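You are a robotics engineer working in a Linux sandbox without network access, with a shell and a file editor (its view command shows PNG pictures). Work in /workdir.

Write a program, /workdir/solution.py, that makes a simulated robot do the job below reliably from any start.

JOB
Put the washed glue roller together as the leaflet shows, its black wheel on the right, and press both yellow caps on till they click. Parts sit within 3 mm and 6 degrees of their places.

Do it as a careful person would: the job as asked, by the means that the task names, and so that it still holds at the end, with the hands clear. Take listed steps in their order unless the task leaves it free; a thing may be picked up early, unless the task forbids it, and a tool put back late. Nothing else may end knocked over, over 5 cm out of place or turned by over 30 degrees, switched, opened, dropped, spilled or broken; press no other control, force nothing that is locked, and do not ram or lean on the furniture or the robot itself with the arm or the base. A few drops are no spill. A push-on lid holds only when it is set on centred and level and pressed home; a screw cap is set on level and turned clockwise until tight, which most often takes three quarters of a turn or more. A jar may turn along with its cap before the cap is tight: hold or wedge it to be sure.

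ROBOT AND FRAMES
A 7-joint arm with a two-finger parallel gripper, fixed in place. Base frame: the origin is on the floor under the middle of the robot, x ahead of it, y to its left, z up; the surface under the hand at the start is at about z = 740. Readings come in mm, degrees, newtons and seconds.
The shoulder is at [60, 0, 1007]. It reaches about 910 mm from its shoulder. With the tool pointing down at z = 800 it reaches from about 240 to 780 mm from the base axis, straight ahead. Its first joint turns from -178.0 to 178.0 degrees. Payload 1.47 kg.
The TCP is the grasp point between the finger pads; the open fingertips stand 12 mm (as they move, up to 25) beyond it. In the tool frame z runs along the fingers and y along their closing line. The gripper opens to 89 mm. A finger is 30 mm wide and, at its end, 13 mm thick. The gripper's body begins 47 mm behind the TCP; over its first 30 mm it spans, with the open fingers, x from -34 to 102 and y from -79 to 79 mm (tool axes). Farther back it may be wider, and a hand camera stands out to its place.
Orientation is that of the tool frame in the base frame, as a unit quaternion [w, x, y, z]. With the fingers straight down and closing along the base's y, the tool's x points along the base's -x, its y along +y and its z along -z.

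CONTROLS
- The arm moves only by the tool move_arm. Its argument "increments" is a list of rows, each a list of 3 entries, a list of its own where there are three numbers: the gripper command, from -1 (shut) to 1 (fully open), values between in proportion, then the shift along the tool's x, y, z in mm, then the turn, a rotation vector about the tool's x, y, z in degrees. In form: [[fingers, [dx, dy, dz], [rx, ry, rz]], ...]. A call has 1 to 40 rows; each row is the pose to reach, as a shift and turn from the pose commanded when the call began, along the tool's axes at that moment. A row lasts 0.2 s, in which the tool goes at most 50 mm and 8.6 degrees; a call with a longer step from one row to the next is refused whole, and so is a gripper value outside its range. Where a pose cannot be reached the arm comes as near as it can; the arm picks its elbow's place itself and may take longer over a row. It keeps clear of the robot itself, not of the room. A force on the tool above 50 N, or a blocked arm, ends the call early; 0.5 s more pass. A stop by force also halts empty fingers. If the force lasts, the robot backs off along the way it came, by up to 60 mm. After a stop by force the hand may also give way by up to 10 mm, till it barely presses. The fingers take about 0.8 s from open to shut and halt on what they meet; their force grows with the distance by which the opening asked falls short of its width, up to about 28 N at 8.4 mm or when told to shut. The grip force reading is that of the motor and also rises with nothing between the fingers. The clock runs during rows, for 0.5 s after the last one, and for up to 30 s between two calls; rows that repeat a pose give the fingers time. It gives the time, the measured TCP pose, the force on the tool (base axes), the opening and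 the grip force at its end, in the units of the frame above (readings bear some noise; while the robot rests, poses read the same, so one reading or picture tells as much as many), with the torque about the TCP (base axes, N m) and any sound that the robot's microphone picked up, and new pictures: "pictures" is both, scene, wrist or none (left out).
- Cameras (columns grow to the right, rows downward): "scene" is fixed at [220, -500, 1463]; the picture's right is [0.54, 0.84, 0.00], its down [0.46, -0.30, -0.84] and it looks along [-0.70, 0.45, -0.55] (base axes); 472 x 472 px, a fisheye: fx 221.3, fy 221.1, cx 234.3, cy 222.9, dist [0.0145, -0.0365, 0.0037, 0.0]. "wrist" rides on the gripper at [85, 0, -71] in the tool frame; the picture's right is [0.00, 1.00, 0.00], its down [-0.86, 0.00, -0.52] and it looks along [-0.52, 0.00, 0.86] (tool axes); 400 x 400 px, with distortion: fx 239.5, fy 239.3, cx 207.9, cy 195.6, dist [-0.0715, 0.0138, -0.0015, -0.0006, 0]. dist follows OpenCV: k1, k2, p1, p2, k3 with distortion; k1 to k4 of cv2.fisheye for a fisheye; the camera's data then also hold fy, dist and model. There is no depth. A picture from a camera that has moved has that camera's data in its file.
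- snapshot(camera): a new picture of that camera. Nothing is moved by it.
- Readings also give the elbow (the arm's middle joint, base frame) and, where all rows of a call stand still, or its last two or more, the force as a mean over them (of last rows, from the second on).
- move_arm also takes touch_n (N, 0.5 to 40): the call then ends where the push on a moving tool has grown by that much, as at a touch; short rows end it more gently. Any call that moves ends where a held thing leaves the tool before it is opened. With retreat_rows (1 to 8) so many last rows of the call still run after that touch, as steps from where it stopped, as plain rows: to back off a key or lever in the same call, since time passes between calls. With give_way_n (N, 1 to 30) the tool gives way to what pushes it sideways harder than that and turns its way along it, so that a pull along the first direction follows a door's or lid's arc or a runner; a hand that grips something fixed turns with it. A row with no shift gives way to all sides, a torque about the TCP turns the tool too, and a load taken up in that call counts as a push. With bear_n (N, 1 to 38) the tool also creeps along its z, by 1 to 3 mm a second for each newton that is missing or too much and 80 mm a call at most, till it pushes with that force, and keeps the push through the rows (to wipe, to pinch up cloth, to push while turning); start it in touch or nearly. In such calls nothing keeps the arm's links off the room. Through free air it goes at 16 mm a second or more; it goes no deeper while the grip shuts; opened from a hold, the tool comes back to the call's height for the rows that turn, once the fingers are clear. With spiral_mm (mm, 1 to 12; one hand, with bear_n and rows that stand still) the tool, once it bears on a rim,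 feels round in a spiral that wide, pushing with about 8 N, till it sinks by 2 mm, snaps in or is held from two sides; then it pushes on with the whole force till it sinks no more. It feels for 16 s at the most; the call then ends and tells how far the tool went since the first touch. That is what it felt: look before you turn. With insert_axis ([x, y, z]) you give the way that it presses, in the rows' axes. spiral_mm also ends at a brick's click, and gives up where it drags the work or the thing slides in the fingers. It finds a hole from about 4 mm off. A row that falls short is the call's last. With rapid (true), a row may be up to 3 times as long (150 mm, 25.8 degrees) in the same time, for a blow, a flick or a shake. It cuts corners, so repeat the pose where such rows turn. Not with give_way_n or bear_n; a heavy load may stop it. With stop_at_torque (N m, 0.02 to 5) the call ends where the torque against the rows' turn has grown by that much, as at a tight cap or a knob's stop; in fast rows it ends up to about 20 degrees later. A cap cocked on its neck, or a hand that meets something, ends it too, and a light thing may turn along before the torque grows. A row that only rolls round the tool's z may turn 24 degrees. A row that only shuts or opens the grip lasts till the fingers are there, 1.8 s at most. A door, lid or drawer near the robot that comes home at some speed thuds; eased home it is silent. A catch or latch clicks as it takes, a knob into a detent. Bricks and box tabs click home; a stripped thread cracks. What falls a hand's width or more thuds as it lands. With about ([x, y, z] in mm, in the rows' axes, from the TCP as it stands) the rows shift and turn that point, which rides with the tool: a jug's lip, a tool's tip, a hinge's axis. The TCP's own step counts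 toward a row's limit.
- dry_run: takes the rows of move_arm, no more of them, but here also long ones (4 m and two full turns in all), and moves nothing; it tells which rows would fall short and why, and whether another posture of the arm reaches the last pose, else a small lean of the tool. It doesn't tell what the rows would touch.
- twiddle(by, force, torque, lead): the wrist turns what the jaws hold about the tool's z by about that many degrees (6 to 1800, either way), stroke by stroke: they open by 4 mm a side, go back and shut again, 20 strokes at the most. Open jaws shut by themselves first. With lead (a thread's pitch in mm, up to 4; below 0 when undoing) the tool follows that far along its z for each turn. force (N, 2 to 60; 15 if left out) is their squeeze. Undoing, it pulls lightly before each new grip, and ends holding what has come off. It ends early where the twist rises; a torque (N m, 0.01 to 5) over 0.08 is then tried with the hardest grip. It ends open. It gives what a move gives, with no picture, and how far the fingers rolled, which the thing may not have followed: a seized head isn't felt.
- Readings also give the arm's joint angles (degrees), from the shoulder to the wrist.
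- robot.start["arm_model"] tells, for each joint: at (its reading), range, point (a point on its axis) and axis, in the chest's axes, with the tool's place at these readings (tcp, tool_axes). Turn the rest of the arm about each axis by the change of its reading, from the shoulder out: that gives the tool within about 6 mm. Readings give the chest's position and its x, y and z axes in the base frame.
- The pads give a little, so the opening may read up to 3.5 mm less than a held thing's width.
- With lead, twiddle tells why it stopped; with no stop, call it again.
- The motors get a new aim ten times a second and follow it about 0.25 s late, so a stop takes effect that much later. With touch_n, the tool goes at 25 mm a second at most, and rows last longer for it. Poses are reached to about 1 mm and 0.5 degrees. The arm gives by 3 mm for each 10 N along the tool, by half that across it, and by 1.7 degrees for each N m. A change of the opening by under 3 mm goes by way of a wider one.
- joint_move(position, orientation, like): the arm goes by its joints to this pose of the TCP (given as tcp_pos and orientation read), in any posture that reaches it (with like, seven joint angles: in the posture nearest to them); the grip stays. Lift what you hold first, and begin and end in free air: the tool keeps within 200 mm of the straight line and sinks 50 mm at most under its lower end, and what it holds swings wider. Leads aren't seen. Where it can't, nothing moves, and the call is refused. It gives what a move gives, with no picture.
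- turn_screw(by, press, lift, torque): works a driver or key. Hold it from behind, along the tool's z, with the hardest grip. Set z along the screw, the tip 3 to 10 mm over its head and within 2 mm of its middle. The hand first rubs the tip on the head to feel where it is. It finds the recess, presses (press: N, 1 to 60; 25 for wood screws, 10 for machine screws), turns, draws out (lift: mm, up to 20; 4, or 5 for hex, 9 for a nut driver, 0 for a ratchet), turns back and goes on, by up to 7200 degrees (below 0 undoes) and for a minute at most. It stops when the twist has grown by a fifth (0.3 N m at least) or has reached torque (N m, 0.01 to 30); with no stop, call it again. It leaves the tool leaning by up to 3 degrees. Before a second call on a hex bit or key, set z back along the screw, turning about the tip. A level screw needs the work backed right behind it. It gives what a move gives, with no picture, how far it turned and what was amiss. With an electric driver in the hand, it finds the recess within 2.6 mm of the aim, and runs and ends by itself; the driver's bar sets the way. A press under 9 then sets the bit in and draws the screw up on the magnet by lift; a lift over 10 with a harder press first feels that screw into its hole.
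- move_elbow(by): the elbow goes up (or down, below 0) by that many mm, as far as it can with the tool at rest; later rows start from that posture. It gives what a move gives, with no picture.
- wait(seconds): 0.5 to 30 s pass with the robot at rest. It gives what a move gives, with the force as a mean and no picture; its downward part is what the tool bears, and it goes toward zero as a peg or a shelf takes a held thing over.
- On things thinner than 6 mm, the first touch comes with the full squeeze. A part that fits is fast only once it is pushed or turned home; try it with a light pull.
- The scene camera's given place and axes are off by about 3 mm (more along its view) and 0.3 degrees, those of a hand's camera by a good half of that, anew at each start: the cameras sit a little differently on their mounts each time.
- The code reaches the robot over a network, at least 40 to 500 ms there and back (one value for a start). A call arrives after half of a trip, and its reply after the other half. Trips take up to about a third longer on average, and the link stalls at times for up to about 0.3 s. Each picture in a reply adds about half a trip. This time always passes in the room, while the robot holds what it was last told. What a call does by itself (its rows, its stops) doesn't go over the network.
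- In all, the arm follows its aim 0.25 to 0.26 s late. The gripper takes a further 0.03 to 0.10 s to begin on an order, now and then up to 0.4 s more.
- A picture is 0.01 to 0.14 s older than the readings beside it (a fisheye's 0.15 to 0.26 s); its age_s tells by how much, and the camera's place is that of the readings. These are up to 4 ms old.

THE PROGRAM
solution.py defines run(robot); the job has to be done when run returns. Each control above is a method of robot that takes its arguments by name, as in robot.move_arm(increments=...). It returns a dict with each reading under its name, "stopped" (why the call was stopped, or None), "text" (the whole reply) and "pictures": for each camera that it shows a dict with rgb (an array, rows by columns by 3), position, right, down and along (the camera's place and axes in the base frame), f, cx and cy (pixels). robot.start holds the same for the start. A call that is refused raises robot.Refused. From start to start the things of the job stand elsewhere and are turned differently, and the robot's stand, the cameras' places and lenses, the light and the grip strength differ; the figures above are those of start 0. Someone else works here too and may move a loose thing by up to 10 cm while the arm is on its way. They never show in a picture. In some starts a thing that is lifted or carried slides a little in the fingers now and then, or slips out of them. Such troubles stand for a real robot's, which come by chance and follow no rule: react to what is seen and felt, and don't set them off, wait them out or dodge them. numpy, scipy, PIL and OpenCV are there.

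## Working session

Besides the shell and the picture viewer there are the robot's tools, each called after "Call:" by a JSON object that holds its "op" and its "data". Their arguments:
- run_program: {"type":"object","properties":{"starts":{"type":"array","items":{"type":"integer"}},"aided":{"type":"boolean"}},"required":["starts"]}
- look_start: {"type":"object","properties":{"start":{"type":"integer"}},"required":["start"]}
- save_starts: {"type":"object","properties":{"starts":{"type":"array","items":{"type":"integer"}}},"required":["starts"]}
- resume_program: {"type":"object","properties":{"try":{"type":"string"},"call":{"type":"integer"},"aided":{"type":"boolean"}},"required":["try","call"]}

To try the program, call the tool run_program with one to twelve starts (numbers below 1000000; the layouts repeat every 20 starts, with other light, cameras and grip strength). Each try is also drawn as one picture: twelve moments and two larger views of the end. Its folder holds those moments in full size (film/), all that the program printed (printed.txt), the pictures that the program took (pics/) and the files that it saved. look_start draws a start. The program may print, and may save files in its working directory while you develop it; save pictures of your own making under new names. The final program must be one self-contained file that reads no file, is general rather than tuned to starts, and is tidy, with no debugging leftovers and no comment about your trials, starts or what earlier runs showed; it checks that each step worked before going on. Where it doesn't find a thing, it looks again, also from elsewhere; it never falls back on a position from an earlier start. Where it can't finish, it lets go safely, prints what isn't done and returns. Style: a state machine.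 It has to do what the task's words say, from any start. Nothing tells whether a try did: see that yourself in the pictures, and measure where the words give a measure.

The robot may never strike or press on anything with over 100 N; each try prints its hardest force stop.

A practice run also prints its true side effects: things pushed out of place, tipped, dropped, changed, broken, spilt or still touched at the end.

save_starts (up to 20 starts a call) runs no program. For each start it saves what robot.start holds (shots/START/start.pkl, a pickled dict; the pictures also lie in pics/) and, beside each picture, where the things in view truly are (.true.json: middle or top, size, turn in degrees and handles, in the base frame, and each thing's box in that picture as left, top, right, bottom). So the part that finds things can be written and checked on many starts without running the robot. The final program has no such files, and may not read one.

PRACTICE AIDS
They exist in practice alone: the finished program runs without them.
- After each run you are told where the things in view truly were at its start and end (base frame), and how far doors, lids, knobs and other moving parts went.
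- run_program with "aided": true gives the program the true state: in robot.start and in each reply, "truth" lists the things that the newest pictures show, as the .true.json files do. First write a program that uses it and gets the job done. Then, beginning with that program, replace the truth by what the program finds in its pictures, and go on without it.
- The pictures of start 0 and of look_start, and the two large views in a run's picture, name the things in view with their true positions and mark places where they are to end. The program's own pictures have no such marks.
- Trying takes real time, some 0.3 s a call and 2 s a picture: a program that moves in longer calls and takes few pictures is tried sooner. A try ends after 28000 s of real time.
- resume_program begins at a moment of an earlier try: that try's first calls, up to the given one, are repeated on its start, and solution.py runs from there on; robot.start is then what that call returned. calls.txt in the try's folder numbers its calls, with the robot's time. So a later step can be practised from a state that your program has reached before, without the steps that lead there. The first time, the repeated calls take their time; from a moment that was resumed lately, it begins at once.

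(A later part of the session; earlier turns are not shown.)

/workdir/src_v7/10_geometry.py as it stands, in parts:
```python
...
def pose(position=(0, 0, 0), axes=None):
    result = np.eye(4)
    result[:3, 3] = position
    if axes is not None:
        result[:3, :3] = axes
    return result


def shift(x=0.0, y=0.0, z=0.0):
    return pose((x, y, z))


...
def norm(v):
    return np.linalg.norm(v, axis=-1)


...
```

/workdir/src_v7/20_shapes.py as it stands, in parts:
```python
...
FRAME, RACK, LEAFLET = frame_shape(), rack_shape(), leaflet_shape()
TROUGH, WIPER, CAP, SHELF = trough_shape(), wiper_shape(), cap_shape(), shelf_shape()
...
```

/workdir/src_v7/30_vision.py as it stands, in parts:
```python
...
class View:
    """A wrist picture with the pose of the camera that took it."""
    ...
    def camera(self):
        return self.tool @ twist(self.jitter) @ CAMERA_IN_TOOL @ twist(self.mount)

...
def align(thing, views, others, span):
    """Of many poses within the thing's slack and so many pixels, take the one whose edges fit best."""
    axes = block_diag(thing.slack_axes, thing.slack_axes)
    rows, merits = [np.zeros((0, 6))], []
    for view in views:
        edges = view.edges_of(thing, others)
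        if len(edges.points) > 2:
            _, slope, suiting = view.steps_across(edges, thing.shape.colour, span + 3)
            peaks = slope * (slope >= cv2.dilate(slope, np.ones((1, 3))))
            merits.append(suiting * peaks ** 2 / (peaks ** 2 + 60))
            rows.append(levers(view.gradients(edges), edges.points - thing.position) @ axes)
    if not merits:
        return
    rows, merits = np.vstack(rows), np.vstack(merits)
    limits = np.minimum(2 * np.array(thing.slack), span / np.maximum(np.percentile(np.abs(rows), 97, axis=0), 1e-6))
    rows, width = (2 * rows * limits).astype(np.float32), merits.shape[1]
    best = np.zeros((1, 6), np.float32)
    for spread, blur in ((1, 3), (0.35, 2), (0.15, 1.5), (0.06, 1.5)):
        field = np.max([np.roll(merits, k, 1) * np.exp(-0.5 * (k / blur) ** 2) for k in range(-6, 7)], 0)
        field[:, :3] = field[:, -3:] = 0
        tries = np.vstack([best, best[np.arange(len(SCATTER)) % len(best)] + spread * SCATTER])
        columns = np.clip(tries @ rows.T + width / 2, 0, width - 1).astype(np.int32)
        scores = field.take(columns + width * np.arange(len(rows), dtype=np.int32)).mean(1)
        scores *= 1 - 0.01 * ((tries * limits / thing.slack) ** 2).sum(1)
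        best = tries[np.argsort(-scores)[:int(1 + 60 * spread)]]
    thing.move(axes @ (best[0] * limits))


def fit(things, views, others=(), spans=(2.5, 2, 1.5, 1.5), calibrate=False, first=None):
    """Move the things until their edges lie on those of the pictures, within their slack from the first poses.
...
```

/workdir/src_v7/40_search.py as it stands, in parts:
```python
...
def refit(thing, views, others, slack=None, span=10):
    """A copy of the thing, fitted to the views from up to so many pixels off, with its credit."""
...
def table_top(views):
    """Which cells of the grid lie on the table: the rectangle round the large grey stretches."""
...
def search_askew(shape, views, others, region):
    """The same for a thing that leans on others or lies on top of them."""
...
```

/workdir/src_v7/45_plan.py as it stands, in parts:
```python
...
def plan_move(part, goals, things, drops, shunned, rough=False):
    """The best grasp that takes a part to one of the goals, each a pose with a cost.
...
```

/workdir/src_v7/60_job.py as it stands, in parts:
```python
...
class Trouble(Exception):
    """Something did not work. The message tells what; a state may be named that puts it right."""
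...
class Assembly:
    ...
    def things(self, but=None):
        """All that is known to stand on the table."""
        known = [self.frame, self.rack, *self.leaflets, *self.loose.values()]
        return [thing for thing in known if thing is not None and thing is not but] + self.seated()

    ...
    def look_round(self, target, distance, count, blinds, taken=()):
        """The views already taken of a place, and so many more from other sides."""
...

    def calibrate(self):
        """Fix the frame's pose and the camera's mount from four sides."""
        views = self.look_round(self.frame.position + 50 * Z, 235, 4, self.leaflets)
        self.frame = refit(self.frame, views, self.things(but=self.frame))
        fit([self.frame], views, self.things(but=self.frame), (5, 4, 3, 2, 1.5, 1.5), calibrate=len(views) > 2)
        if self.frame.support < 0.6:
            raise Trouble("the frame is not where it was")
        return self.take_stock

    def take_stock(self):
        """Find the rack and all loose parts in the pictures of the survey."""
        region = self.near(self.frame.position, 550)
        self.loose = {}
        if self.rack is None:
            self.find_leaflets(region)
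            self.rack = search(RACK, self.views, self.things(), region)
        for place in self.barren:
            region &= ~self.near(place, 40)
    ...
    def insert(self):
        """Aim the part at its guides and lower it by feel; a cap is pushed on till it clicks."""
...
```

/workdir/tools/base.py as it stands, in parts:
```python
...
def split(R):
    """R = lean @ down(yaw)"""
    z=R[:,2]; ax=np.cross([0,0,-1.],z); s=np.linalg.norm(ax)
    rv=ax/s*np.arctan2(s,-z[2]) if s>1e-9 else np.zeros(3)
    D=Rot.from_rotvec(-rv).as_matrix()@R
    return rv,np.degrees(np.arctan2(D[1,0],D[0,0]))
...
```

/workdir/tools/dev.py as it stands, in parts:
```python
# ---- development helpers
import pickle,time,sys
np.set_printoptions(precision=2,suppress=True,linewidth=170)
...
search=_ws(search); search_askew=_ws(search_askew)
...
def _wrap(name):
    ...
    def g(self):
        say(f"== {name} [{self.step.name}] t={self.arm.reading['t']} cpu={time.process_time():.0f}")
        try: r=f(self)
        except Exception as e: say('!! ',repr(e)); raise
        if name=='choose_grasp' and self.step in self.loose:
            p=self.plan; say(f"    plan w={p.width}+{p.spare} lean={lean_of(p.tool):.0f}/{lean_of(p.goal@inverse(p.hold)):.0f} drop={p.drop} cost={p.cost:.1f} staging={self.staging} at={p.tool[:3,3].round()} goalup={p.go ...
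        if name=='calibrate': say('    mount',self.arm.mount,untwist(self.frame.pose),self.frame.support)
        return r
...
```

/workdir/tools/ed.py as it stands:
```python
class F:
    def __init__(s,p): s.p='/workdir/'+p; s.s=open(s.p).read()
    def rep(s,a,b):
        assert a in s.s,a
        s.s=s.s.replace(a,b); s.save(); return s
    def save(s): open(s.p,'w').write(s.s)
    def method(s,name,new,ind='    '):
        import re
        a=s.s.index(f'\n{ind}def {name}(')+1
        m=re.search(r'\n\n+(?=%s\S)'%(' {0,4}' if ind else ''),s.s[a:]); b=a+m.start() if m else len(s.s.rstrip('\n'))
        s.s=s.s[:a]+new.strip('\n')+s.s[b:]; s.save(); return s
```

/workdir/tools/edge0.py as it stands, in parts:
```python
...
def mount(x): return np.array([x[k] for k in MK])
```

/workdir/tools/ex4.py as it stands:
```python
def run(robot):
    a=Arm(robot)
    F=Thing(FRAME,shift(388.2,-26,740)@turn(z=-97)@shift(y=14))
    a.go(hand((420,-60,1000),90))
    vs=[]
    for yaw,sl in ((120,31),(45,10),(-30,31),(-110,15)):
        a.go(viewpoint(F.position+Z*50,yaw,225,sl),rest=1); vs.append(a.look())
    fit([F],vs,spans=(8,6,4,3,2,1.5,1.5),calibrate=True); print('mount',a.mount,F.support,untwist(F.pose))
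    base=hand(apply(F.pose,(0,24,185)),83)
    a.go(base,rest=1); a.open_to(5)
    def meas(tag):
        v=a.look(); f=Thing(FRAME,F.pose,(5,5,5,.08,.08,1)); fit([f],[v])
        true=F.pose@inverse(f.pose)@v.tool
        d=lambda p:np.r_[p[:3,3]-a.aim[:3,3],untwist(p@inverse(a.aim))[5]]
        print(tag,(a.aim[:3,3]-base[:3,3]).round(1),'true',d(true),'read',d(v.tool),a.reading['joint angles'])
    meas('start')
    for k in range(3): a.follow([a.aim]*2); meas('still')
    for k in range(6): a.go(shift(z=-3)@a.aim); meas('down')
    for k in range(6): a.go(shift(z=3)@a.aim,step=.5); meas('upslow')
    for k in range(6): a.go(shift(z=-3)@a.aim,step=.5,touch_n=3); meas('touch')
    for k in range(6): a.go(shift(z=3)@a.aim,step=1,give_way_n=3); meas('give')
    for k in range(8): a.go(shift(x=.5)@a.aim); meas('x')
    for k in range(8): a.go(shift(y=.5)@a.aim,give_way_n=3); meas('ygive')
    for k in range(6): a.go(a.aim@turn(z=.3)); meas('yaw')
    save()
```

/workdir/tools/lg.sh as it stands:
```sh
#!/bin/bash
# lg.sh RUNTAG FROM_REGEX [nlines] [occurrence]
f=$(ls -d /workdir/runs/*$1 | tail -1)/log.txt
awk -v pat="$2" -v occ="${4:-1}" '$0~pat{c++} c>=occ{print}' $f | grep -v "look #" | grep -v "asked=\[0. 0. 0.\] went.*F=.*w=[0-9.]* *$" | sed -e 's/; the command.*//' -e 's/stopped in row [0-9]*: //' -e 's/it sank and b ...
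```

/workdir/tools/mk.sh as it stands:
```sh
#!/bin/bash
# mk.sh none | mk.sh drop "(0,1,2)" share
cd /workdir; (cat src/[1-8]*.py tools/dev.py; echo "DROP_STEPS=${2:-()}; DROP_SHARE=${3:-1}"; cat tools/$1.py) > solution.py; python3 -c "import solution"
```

View /workdir/out/a.png

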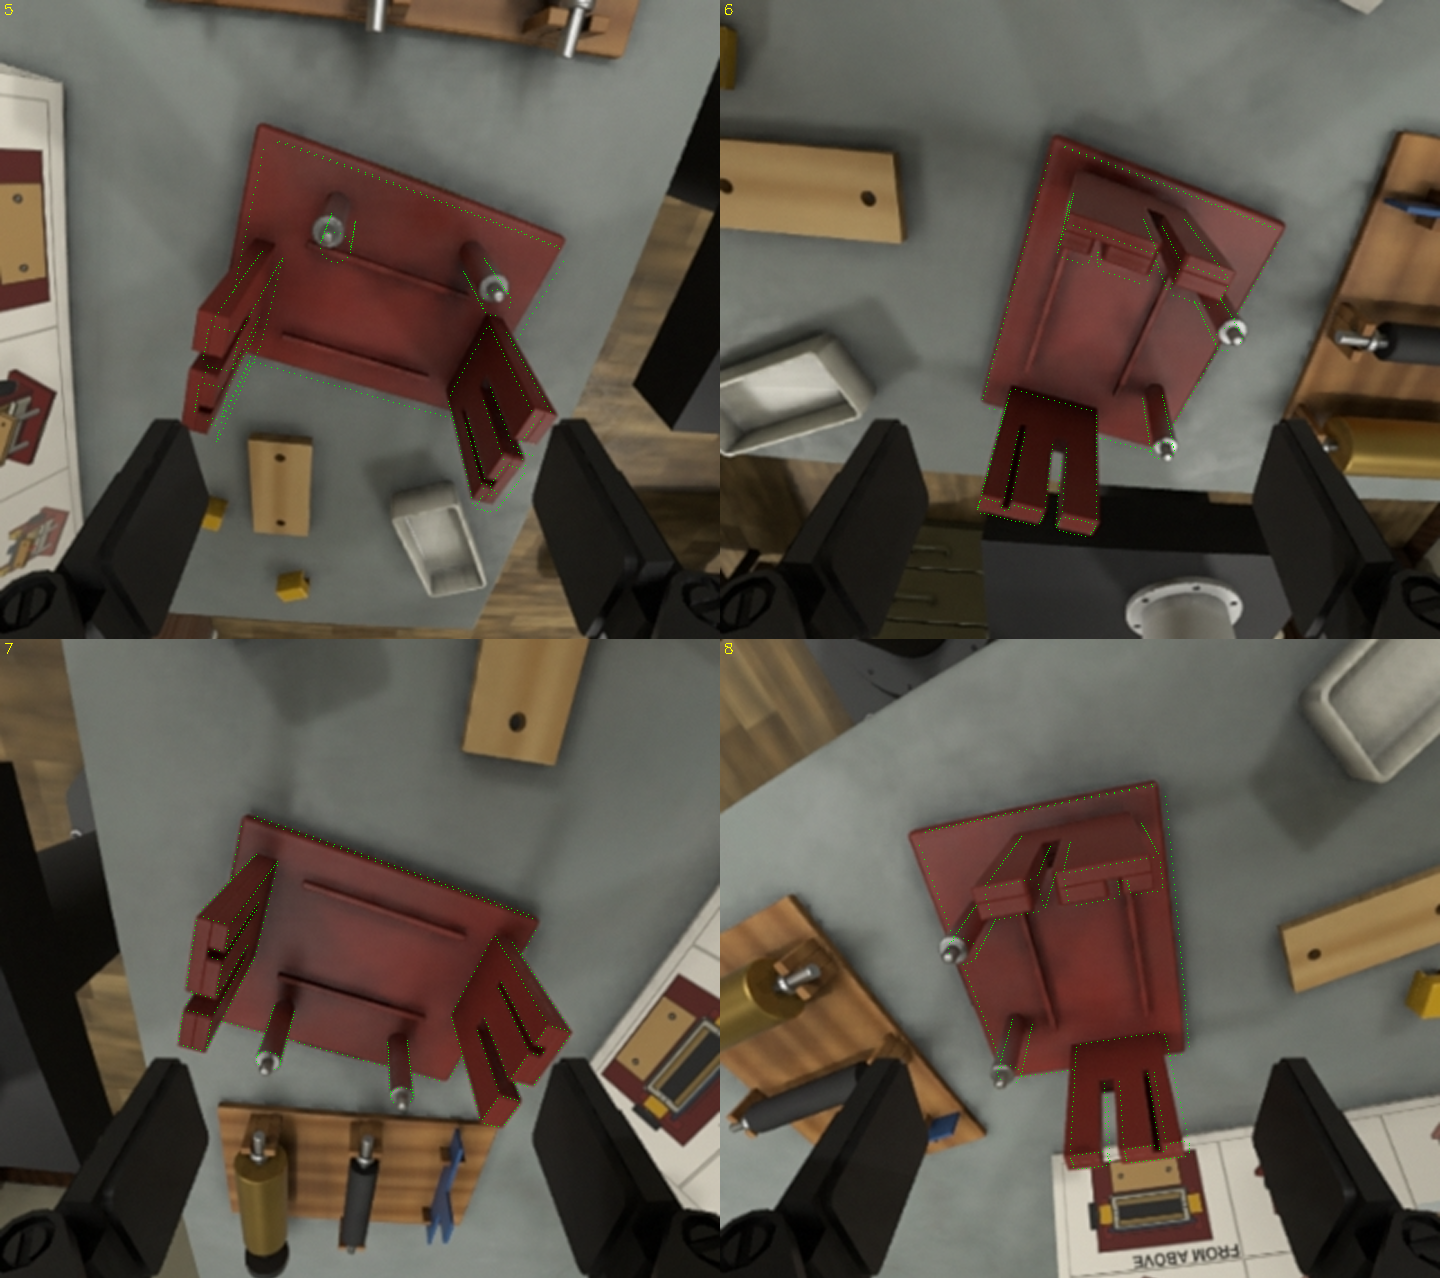

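```bash
cd /workdir && cat runs/*/log.txt | grep "^    mount \[" | python3 -c "
import sys,re,numpy as np
np.set_printoptions(precision=2,suppress=True)
R=[]
for l in sys.stdin:
    v=[float(x) for x in re.findall(r'-?\d+\.?\d*(?:e-?\d+)?',l)]
    if len(v)==13: R.append(v[:6]+v[-1:])
R=np.unique(np.array(R).round(1),axis=0); print(len(R),'mean',R.mean(0),'std',R.std(0),'min',R.min(0),'max',R.max(0)); print(np.sort(R[:,6])[:15])"
cat > tools/t63.py <<'E'
exec(open('/workdir/tools/t62.py').read().split("if __name__")[0])
def old(fr,vs,oth):
    fr=refit(fr,vs,oth); fit([fr],vs,oth,(5,4,3,2,1.5,1.5),calibrate=True); return fr
def wide(fr,vs,oth):
    fr=refit(fr,vs,oth); fit([fr],vs,oth,(10,10,8,8,6,5,4,3,2,1.5,1.5),calibrate=True); return fr
def multi(fr,vs,oth):
    res=[]; m=vs[0].mount; m0=m.copy()
    for z in (0,4,-4):
        m[:]=m0+(0,0,z,0,0,0)
        for v in vs: v.jitter=np.zeros(6)
        f=wide(fr,vs,oth); res.append((f.clarity,f,m.copy()))
    _,f,m[:]=max(res,key=lambda r:r[0]); return f
rng=np.random.default_rng(0); score={}
for d in sorted(glob.glob(f'/workdir/runs/{sys.argv[1]}')):
    if not glob.glob(d+'/log.pkl'): continue
    L,n,m,th,tr=setup(d); fr=[t for t in th if t.shape is FRAME][0]; oth=[t for t in th if t is not fr]
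    ref=np.zeros(6); vs=[View(l['pic'],l['tcp'],l['opening'],ref) for l in L[n:m]]; f0=multi(fr,vs,oth); ref=ref.copy(); line=f'{d[-3:]} {ref.round(1)} {f0.support:.2f}'
    for k in range(4):
        e=rng.normal(size=6)*(2.5,2.5,4.5,.3,.3,.3); line+=f' | {norm(e[:3]):.0f}:'
        for meth in (old,wide,multi):
            vs[0].mount[:]=ref+e
            for v in vs: v.jitter=np.zeros(6)
            t0=time.process_time(); f=meth(fr,vs,oth); ok=f.clarity>0.94*f0.clarity; line+='+' if ok else '-'; score.setdefault(meth.__name__,[]).append((ok,time.process_time()-t0))
    print(line,flush=True)
print({k:np.mean(v,0).round(2) for k,v in score.items()})
E
export OMP_NUM_THREADS=1 OPENBLAS_NUM_THREADS=1; (timeout 550 python3 tools/t63.py '036_start15*' > out/c1.txt & timeout 550 python3 tools/t63.py '036_start16*' > out/c2.txt; wait); cat out/c1.txt out/c2.txt
```

```text
129 mean [ 0.23 -0.43 -0.13 -0.2   0.08  0.04  0.88] std [1.02 0.85 1.7  0.11 0.1  0.06 0.05] min [-2.  -2.7 -3.9 -0.5 -0.2 -0.1  0.7] max [2.  1.9 4.7 0.2 0.3 0.2 0.9]
[0.7 0.7 0.7 0.7 0.8 0.8 0.8 0.8 0.8 0.8 0.8 0.8 0.8 0.8 0.8]
153 [-0.6  0.3  3.1 -0.1  0.2  0.1] 0.91 | 3:+++ | 5:-++ | 8:--- | 3:+++
154 [ 0.5 -0.5  0.2 -0.2  0.1  0.1] 0.90 | 4:+++ | 3:+++ | 4:-++ | 4:--+
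155 [-1.5 -0.1 -4.  -0.  -0.1  0. ] 0.91 | 6:--- | 4:-++ | 8:+++ | 6:---
156 [ 0.   0.3 -0.9 -0.2  0.2  0.1] 0.88 | 9:-++ | 5:-++ | 4:-++ | 4:-++
157 [-0.1 -1.9  1.3 -0.3  0.   0. ] 0.89 | 6:+++ | 5:+++ | 6:--- | 7:-++
158 [ 1.   0.7  4.  -0.4  0.1  0. ] 0.90 | 3:-++ | 4:-++ | 3:-++ | 7:--+
159 [ 0.4  0.4 -0.4 -0.3  0.1  0. ] 0.87 | 9:-++ | 4:+++ | 5:+++ | 8:-++
{'old': array([0.32, 0.93]), 'wide': array([0.79, 1.14]), 'multi': array([0.86, 3.38])}
160 [ 0.6 -0.6 -0.8 -0.1 -0.  -0. ] 0.91 | 3:+++ | 5:+++ | 8:--- | 3:+++
162 [-0.5  0.6 -1.6 -0.3  0.1  0.1] 0.91 | 4:+++ | 3:-++ | 4:-++ | 4:-++
163 [-0.9 -0.6  1.7 -0.2  0.   0. ] 0.90 | 6:--+ | 4:--+ | 8:-++ | 6:--+
164 [-0.3  1.   0.  -0.3  0.   0. ] 0.90 | 9:+++ | 5:--+ | 4:-++ | 4:-++
{'old': array([0.31, 0.9 ]), 'wide': array([0.69, 1.14]), 'multi': array([0.94, 3.43])}
```

```bash
cd /workdir && python3 - <<'E'
s=open('tools/t63.py').read()
s=s.replace("rng=np.random","""def alone(fr,vs,oth):
    sh=[refit(fr,[v],oth,(8,8,5,.08,.08,2),span=18).position-fr.position for v in vs]
    rows=np.vstack([np.c_[X,Y,-v.camera[:3,:3]] for v in vs])
    vs[0].mount[:3]+=np.linalg.lstsq(rows,np.concatenate(sh),rcond=0.1)[0][2:]
    fr=refit(fr,vs,oth); fit([fr],vs,oth,(6,5,4,3,2,2,1.5,1.5),calibrate=True); return fr
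rng=np.random""").replace("for meth in (old,wide,multi)","for meth in (wide,alone)").replace("f0=multi(","f0=alone(").replace("range(4):\n        e=","range(8):\n        e=")
open('tools/t63.py','w').write(s)
E
export OMP_NUM_THREADS=1 OPENBLAS_NUM_THREADS=1; (timeout 550 python3 tools/t63.py '036_start15*' > out/c1.txt & timeout 550 python3 tools/t63.py '036_start16*' > out/c2.txt; wait); cat out/c1.txt out/c2.txt
```

```text
153 [-0.6 -0.   3.6 -0.1  0.2  0.1] 0.91 | 3:++ | 5:++ | 8:-+ | 3:++ | 4:++ | 3:++ | 4:++ | 4:++
154 [ 0.6 -0.9  0.9 -0.2  0.1  0.1] 0.90 | 6:-+ | 4:-+ | 8:++ | 6:-+ | 9:++ | 5:-+ | 4:-+ | 4:++
155 [-1.6  0.  -4.2 -0.  -0.1  0. ] 0.91 | 6:++ | 5:++ | 6:++ | 7:++ | 3:++ | 4:++ | 3:++ | 7:-+
156 [ 0.   0.2 -0.7 -0.3  0.2  0.1] 0.88 | 9:++ | 4:++ | 5:++ | 8:++ | 7:-+ | 7:++ | 4:++ | 4:-+
157 [-0.1 -1.3  0.3 -0.3  0.   0. ] 0.88 | 3:++ | 4:++ | 2:++ | 7:++ | 4:-+ | 3:++ | 4:++ | 9:-+
158 [ 1.   0.8  3.7 -0.4  0.1  0. ] 0.90 | 5:++ | 7:-+ | 5:++ | 7:++ | 3:++ | 8:++ | 6:++ | 13:-+
159 [ 0.4  0.3 -0.  -0.3  0.1  0. ] 0.87 | 6:++ | 3:++ | 4:-+ | 2:++ | 6:++ | 3:++ | 3:++ | 5:++
{'wide': array([0.75, 1.07]), 'alone': array([1.  , 1.47])}
160 [ 0.6 -0.1 -1.5 -0.1 -0.  -0. ] 0.91 | 3:++ | 5:++ | 8:++ | 3:++ | 4:++ | 3:++ | 4:++ | 4:++
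162 [-0.5  0.9 -2.1 -0.3  0.1  0.1] 0.90 | 6:-+ | 4:++ | 8:++ | 6:-+ | 9:++ | 5:-+ | 4:++ | 4:++
163 [-0.9  0.   0.8 -0.2  0.   0. ] 0.90 | 6:++ | 5:++ | 6:-+ | 7:++ | 3:-+ | 4:++ | 3:++ | 7:-+
164 [-0.3  1.2 -0.4 -0.3  0.   0. ] 0.89 | 9:++ | 4:++ | 5:++ | 8:++ | 7:-+ | 7:++ | 4:++ | 4:-+
{'wide': array([0.75, 1.09]), 'alone': array([1.  , 1.51])}
```

```bash
cd /workdir && python3 - <<'E'
import sys; sys.path.insert(0,'tools')
from ed import F
f=F('src/60_job.py')
f.method('calibrate','''
    def calibrate(self):
        """Fix the frame's pose and the camera's mount from four sides, starting from how the views disagree."""
        views = self.look_round(self.frame.position + 50 * Z, 235, 4, self.leaflets)
        others = self.things(but=self.frame)
        apart = [refit(self.frame, [view], others, (8, 8, 5, 0.08, 0.08, 2), span=18).position - self.frame.position
                 for view in views]
        causes = np.vstack([np.c_[X, Y, -view.camera[:3, :3]] for view in views])
        if len(views) > 2:
            self.arm.mount[:3] += np.clip(np.linalg.lstsq(causes, np.concatenate(apart), rcond=0.1)[0][2:], -9, 9)
        self.frame = refit(self.frame, views, others)
        fit([self.frame], views, others, (6, 5, 4, 3, 2, 2, 1.5, 1.5), calibrate=len(views) > 2)
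        if self.frame.support < (0.6 if self.troubles else 0.75):
            self.arm.mount[:] = 0
            raise Trouble("the frame is not where it was")
        return self.take_stock
''')
F('tools/dev.py').rep("cpu={time.process_time():.0f}\")","cpu={time.process_time():.0f} mem={resource.getrusage(0).ru_maxrss//1024}\")").rep("import pickle,time,sys","import pickle,time,sys,resource")
E
cat > tools/t64.py <<'E'
exec(open('/workdir/tools/t62.py').read().split("if __name__")[0])
import tracemalloc,resource
L,n,m,th,tr=setup('/workdir/runs/036_start160'); L=L[:m+2]
print('rss',resource.getrusage(0).ru_maxrss//1024)
tracemalloc.start()
def T(name,f):
    tracemalloc.reset_peak(); r=f(); c,p=tracemalloc.get_traced_memory(); print(name,'now',c>>20,'peak',p>>20); return r
mount=L[m]['mount']; vs=[View(l['pic'],l['tcp'],l['opening'],mount) for l in L[:n]]; cs=[View(l['pic'],l['tcp'],l['opening'],mount) for l in L[n:m]]
table=T('table',lambda:table_top(vs))
le=T('leaflet',lambda:search(LEAFLET,vs,[],table))
fr=T('frame',lambda:search(FRAME,vs,[le],table))
fr=T('refit4',lambda:refit(fr,cs,[le]))
T('fit',lambda:fit([fr],cs,[le],calibrate=True))
ra=T('rack',lambda:search(RACK,vs,[le,fr],table))
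for s in (CAP,SHELF,TROUGH): p=T(s.colour,lambda:search(s,vs,[le,fr,ra],table))
T('askew',lambda:search_askew(CAP,vs,[le,fr,ra],table))
T('plan',lambda:plan_move(p,[(fr.pose@shift(z=26),0)],[le,fr,ra],(0,),[]))
print('rss',resource.getrusage(0).ru_maxrss//1024)
E
export OMP_NUM_THREADS=1 OPENBLAS_NUM_THREADS=1; python3 tools/t64.py; python3 -c "
import resource,cv2,scipy.linalg,scipy.spatial.transform; print(resource.getrusage(0).ru_maxrss//1024)"
```

```text
rss 122
table now 31 peak 38
leaflet now 61 peak 79
frame now 79 peak 209
refit4 now 113 peak 342
fit now 113 peak 115
rack now 127 peak 177
yellow now 131 peak 176
beech now 134 peak 174
grey now 146 peak 188
askew now 146 peak 192
plan now 146 peak 146
rss 470
77
```

```bash
cd /workdir && python3 - <<'E'
import sys; sys.path.insert(0,'tools')
from ed import F
f=F('src/30_vision.py')
f.rep('''        columns = np.clip(tries @ rows.T + width / 2, 0, width - 1).astype(np.int32)
        scores = field.take(columns + width * np.arange(len(rows), dtype=np.int32)).mean(1)
''','''        columns = (np.clip(few @ rows.T + width / 2, 0, width - 1) for few in np.array_split(tries, 32))
        scores = np.concatenate([field.take(c.astype(np.int32) + starts).mean(1) for c in columns])
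''')
f.rep('''    best = np.zeros((1, 6), np.float32)
''','''    best, starts = np.zeros((1, 6), np.float32), width * np.arange(len(rows), dtype=np.int32)
''')
E
export OMP_NUM_THREADS=1 OPENBLAS_NUM_THREADS=1; time python3 tools/t64.py; awk 'length>120{print FILENAME": "FNR}' src/*.py; tools/mk.sh none; for s in 153 154 155 156 157 159 160 162 163 164; do tools/ev.sh 036_start$s | cut -c1-140; done
```

```text
rss 122
table now 31 peak 38
leaflet now 61 peak 79
frame now 79 peak 98
refit4 now 113 peak 132
fit now 113 peak 115
rack now 127 peak 147
yellow now 131 peak 141
beech now 134 peak 144
grey now 146 peak 166
askew now 146 peak 157
plan now 146 peak 147
rss 269
# 036_start153  t=496.7 cpu=47
# 036_start154  t=541.2 cpu=53
 !! pick [trough]: ('it is not where it was')
 inspect #13 [277.6 597.2 755.3] up=[0.01 0.05 -1.] sup=0.32 cr=0.24 cl=0.15 x=0.14 TRUE ([247, 632, 754], 0)
 search grey -> [246.7 632.1 754.2] up=[0. -0. 1.] sup=0.91 cr=0.79 cl=0.45 x=0.86 1s
 inspect #15 [246. 632.1 754.6] up=[-0. -0. 1.] sup=0.94 cr=0.82 cl=0.47 x=0.94 TRUE ([247, 632, 754], 0)
 plan w=56+20 lean=12/12 drop=0 cost=1.3 staging=False at=[247. 631. 779.] goalup=[-0. -0. 1.]
# 036_start155  t=441.7 cpu=50
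# 036_start156  t=524.8 cpu=58
 !! carry [rubber roller]: ('it slipped out of the fingers')
 inspect #52 [338.7 308.4 752.2] up=[-0. 0. 1.] sup=0.22 cr=0.03 cl=0.08 x=0.24 TRUE ([419, 316, 760], 99)
 search black -> [418.2 315.6 760.] up=[-0. -0. 1.] sup=0.82 cr=0.67 cl=0.49 x=0.82 3s
 inspect #54 [419.3 316.1 759.8] up=[-0. 0. 1.] sup=0.74 cr=0.59 cl=0.42 x=0.82 TRUE ([419, 316, 760], 99)
 plan w=23.8+20 lean=0/0 drop=0 cost=1.0 staging=False at=[391. 338. 777.] goalup=[-0. -0. 1.]
# 036_start157  t=469.0 cpu=49
# 036_start159  t=438.4 cpu=46
# 036_start160  t=498.8 cpu=46
# 036_start162  t=462.2 cpu=50
 !! insert [rubber roller]: ('it did not go in')
# 036_start163  t=500.2 cpu=52
# 036_start164  t=435.1 cpu=48
real	0m40.368s
user	0m40.156s
sys	0m0.216s
```

```bash
cd /workdir && python3 - <<'E'
import sys; sys.path.insert(0,'tools')
from ed import F
f=F('src/60_job.py')
f.rep('''        others = self.things(but=self.frame)
        apart =''','''        others, mount = self.things(but=self.frame), self.arm.mount.copy()
        apart =''')
f.rep('''            self.arm.mount[:] = 0
            raise Trouble("the frame is not where it was")''','''            self.arm.mount[:] = mount
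            raise Trouble("the frame is not where it was", self.survey)''')
E
tools/mk.sh none; tools/lg.sh 036_start162 "== insert .rubber" 42 | cut -c1-130; grep mount runs/036_start162/log.txt
```

```text
== insert [rubber roller] t=250.8 cpu=35
 hand #50 [-0.1 -0.2 0.8 0. -0.8 0.] sup=0.69 cl=0.27
 fit red [50] moved=[-0.3 -0.2 0.2 -0. -0. -0.2] sup=0.81/328 cr=0.75 cl=0.41 x=0.79
 mv t=253.1 {touch_n: 8} asked=[-1.8 0.1 -26.4] went=[0.1 1.7 -25.8] F=[0.5, -0.2, -1.0] w=23.6 lift=26.1 
 hand #51 [-0.4 -0.1 0.8 -0. -0.7 0.] sup=0.81 cl=0.34
 fit red [51] moved=[-0.1 -0.3 0.6 -0. -0. -0.1] sup=0.85/315 cr=0.78 cl=0.42 x=0.81
 mv t=254.5 {touch_n: 8} asked=[-1.7 -0.2 -0.5] went=[-1.6 -1.1 -0.5] F=[0.3, 0.3, -1.5] w=23.6 lift=26.2 
 hand #52 [-0.3 -0.1 0.6 -0. -0.8 0.] sup=0.81 cl=0.36
 fit red [52] moved=[-0. -0.4 -0.4 0. -0. -0.1] sup=0.85/318 cr=0.78 cl=0.42 x=0.82
 mv t=255.9 {touch_n: 8} asked=[0.5 -0.5 0.1] went=[0.5 -0.6 -0.9] F=[-0.2, 0.5, -1.2] w=23.6 lift=25.1 
 hand #53 [-0.2 -0.1 0.7 -0. -0.8 0.] sup=0.81 cl=0.35
 fit red [53] moved=[0.8 -0.2 -0.2 -0. -0. -0.] sup=0.83/316 cr=0.76 cl=0.42 x=0.78
 mv t=258.1 {touch_n: 3} asked=[0. 0. -12.] went=[0.4 2.1 -2.4] F=[1.1, -0.2, -0.5] w=23.6 lift=22.7 TOUCH
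 mv t=259.1 {touch_n: 8} asked=[-0.4 -2.1 2.4] went=[-0.8 -2.3 0.] F=[0.2, -1.0, -1.5] w=23.6 lift=22.7 
 mv t=260.6 {touch_n: 5, give_way_n: 2} asked=[0. 0. -12.] went=[-1.1 0.6 -1.1] F=[0.0, 0.3, -0.1] w=23.6 lift=22.1 TOUCH
 mv t=261.6 {touch_n: 8} asked=[2.9 0.4 3.5] went=[2.5 -0.4 2.] F=[-0.1, -0.1, -1.2] w=23.6 lift=23.7 
 mv t=263.4 {touch_n: 5, give_way_n: 2} asked=[0. 0. -12.] went=[0.1 0.7 -4.4] F=[-2.4, 1.6, -2.1] w=23.6 lift=19.0 TOUCH
 mv t=264.6 {touch_n: 8} asked=[-2.5 -1.5 5.9] went=[-3. -1.6 6.1] F=[0.5, -0.2, -1.1] w=23.6 lift=25.3 
 mv t=266.4 {touch_n: 5, give_way_n: 2} asked=[0. 0. -12.] went=[0.5 1.4 -3.7] F=[0.5, 0.6, -1.1] w=23.6 lift=22.0 TOUCH
 mv t=267.3 {touch_n: 8} asked=[0.8 0.6 3.5] went=[1.6 0.2 3.5] F=[0.3, 0.3, -0.8] w=23.6 lift=25.0 
 mv t=268.8 {touch_n: 5, give_way_n: 2} asked=[0. 0. -12.] went=[-0.4 -0.1 -4.] F=[0.2, 0.7, 0.3] w=23.6 lift=21.5 TOUCH
 mv t=269.8 {touch_n: 8} asked=[0.8 -1.7 4.] went=[2. -1.5 3.4] F=[0.1, 0.3, -1.7] w=23.6 lift=24.5 
 mv t=271.0 {touch_n: 5, give_way_n: 2} asked=[0. 0. -12.] went=[-2.3 0.2 -3.3] F=[0.7, -0.2, -1.4] w=23.6 lift=21.4 TOUCH
 mv t=272.2 {touch_n: 8} asked=[3.1 2.1 3.9] went=[5.6 2.4 4.7] F=[-0.9, 0.0, -1.7] w=23.6 lift=25.9 
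 mv t=273.6 {touch_n: 5, give_way_n: 2} asked=[0. 0. -12.] went=[-0.3 0.5 -1.3] F=[-0.8, 1.0, 1.1] w=23.6 lift=24.2 TOUCH
 mv t=274.8 {touch_n: 8} asked=[-7.4 -3.6 0.5] went=[-8. -2.6 0.3] F=[0.3, 0.1, -0.8] w=23.6 lift=24.9 
 mv t=276.6 {touch_n: 5, give_way_n: 2} asked=[0. 0. -12.] went=[0.3 1.3 -3.7] F=[-0.1, 0.1, 0.8] w=23.6 lift=21.8 TOUCH
!! Trouble(it did not go in)
== recover [rubber roller] t=276.6 cpu=37
 mv t=278.6 {give_way_n: 3, touch_n: 20} asked=[0. 0. 29.] went=[0.1 -0.4 29.3] F=[0.4, -0.3, 0.2] w=23.6 lift=50.9 
== carry [rubber roller] t=278.6 cpu=37
== insert [rubber roller] t=280.5 cpu=37
 hand #54 [-0.1 -0.2 0.9 -0. -1. 0.1] sup=0.67 cl=0.27
 fit red [54] moved=[-0.6 -0.2 -0. 0. -0. -0.1] sup=0.79/340 cr=0.74 cl=0.39 x=0.75
 mv t=282.8 {touch_n: 8} asked=[-1.9 0.4 -25.7] went=[-0.2 1.1 -27.] F=[0.3, 0.9, -1.4] w=23.6 lift=26.0 
 hand #55 [-0.3 -0.1 0.6 -0. -0.8 0.] sup=0.79 cl=0.35
 fit red [55] moved=[-0.3 -0.3 0.2 0. -0. 0.1] sup=0.81/310 cr=0.75 cl=0.41 x=0.77
 mv t=284.1 {touch_n: 8} asked=[-0.8 -0.7 0.4] went=[-0.5 -0.5 0.6] F=[-0.6, 0.0, -0.7] w=23.6 lift=26.3 
 hand #56 [-0.2 -0.1 0.6 -0. -0.7 0.1] sup=0.73 cl=0.35
 fit red [56] moved=[-0.1 -0.2 0.4 0. -0. -0.1] sup=0.81/310 cr=0.75 cl=0.41 x=0.78
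 mv t=286.2 {touch_n: 3} asked=[0. 0. -12.] went=[-1.8 1.3 -4.4] F=[-0.4, -0.4, -0.7] w=23.6 lift=21.9 TOUCH
 mv t=287.1 {touch_n: 8} asked=[1.8 -1.3 4.4] went=[0. -2.7 4.] F=[0.3, 1.3, -1.3] w=23.6 lift=25.5 
    mount [-0.44  0.54 -1.5  -0.28  0.13  0.1 ] [348.34 412.11 739.08   0.05   0.03  28.77] 0.9045133677524967
```

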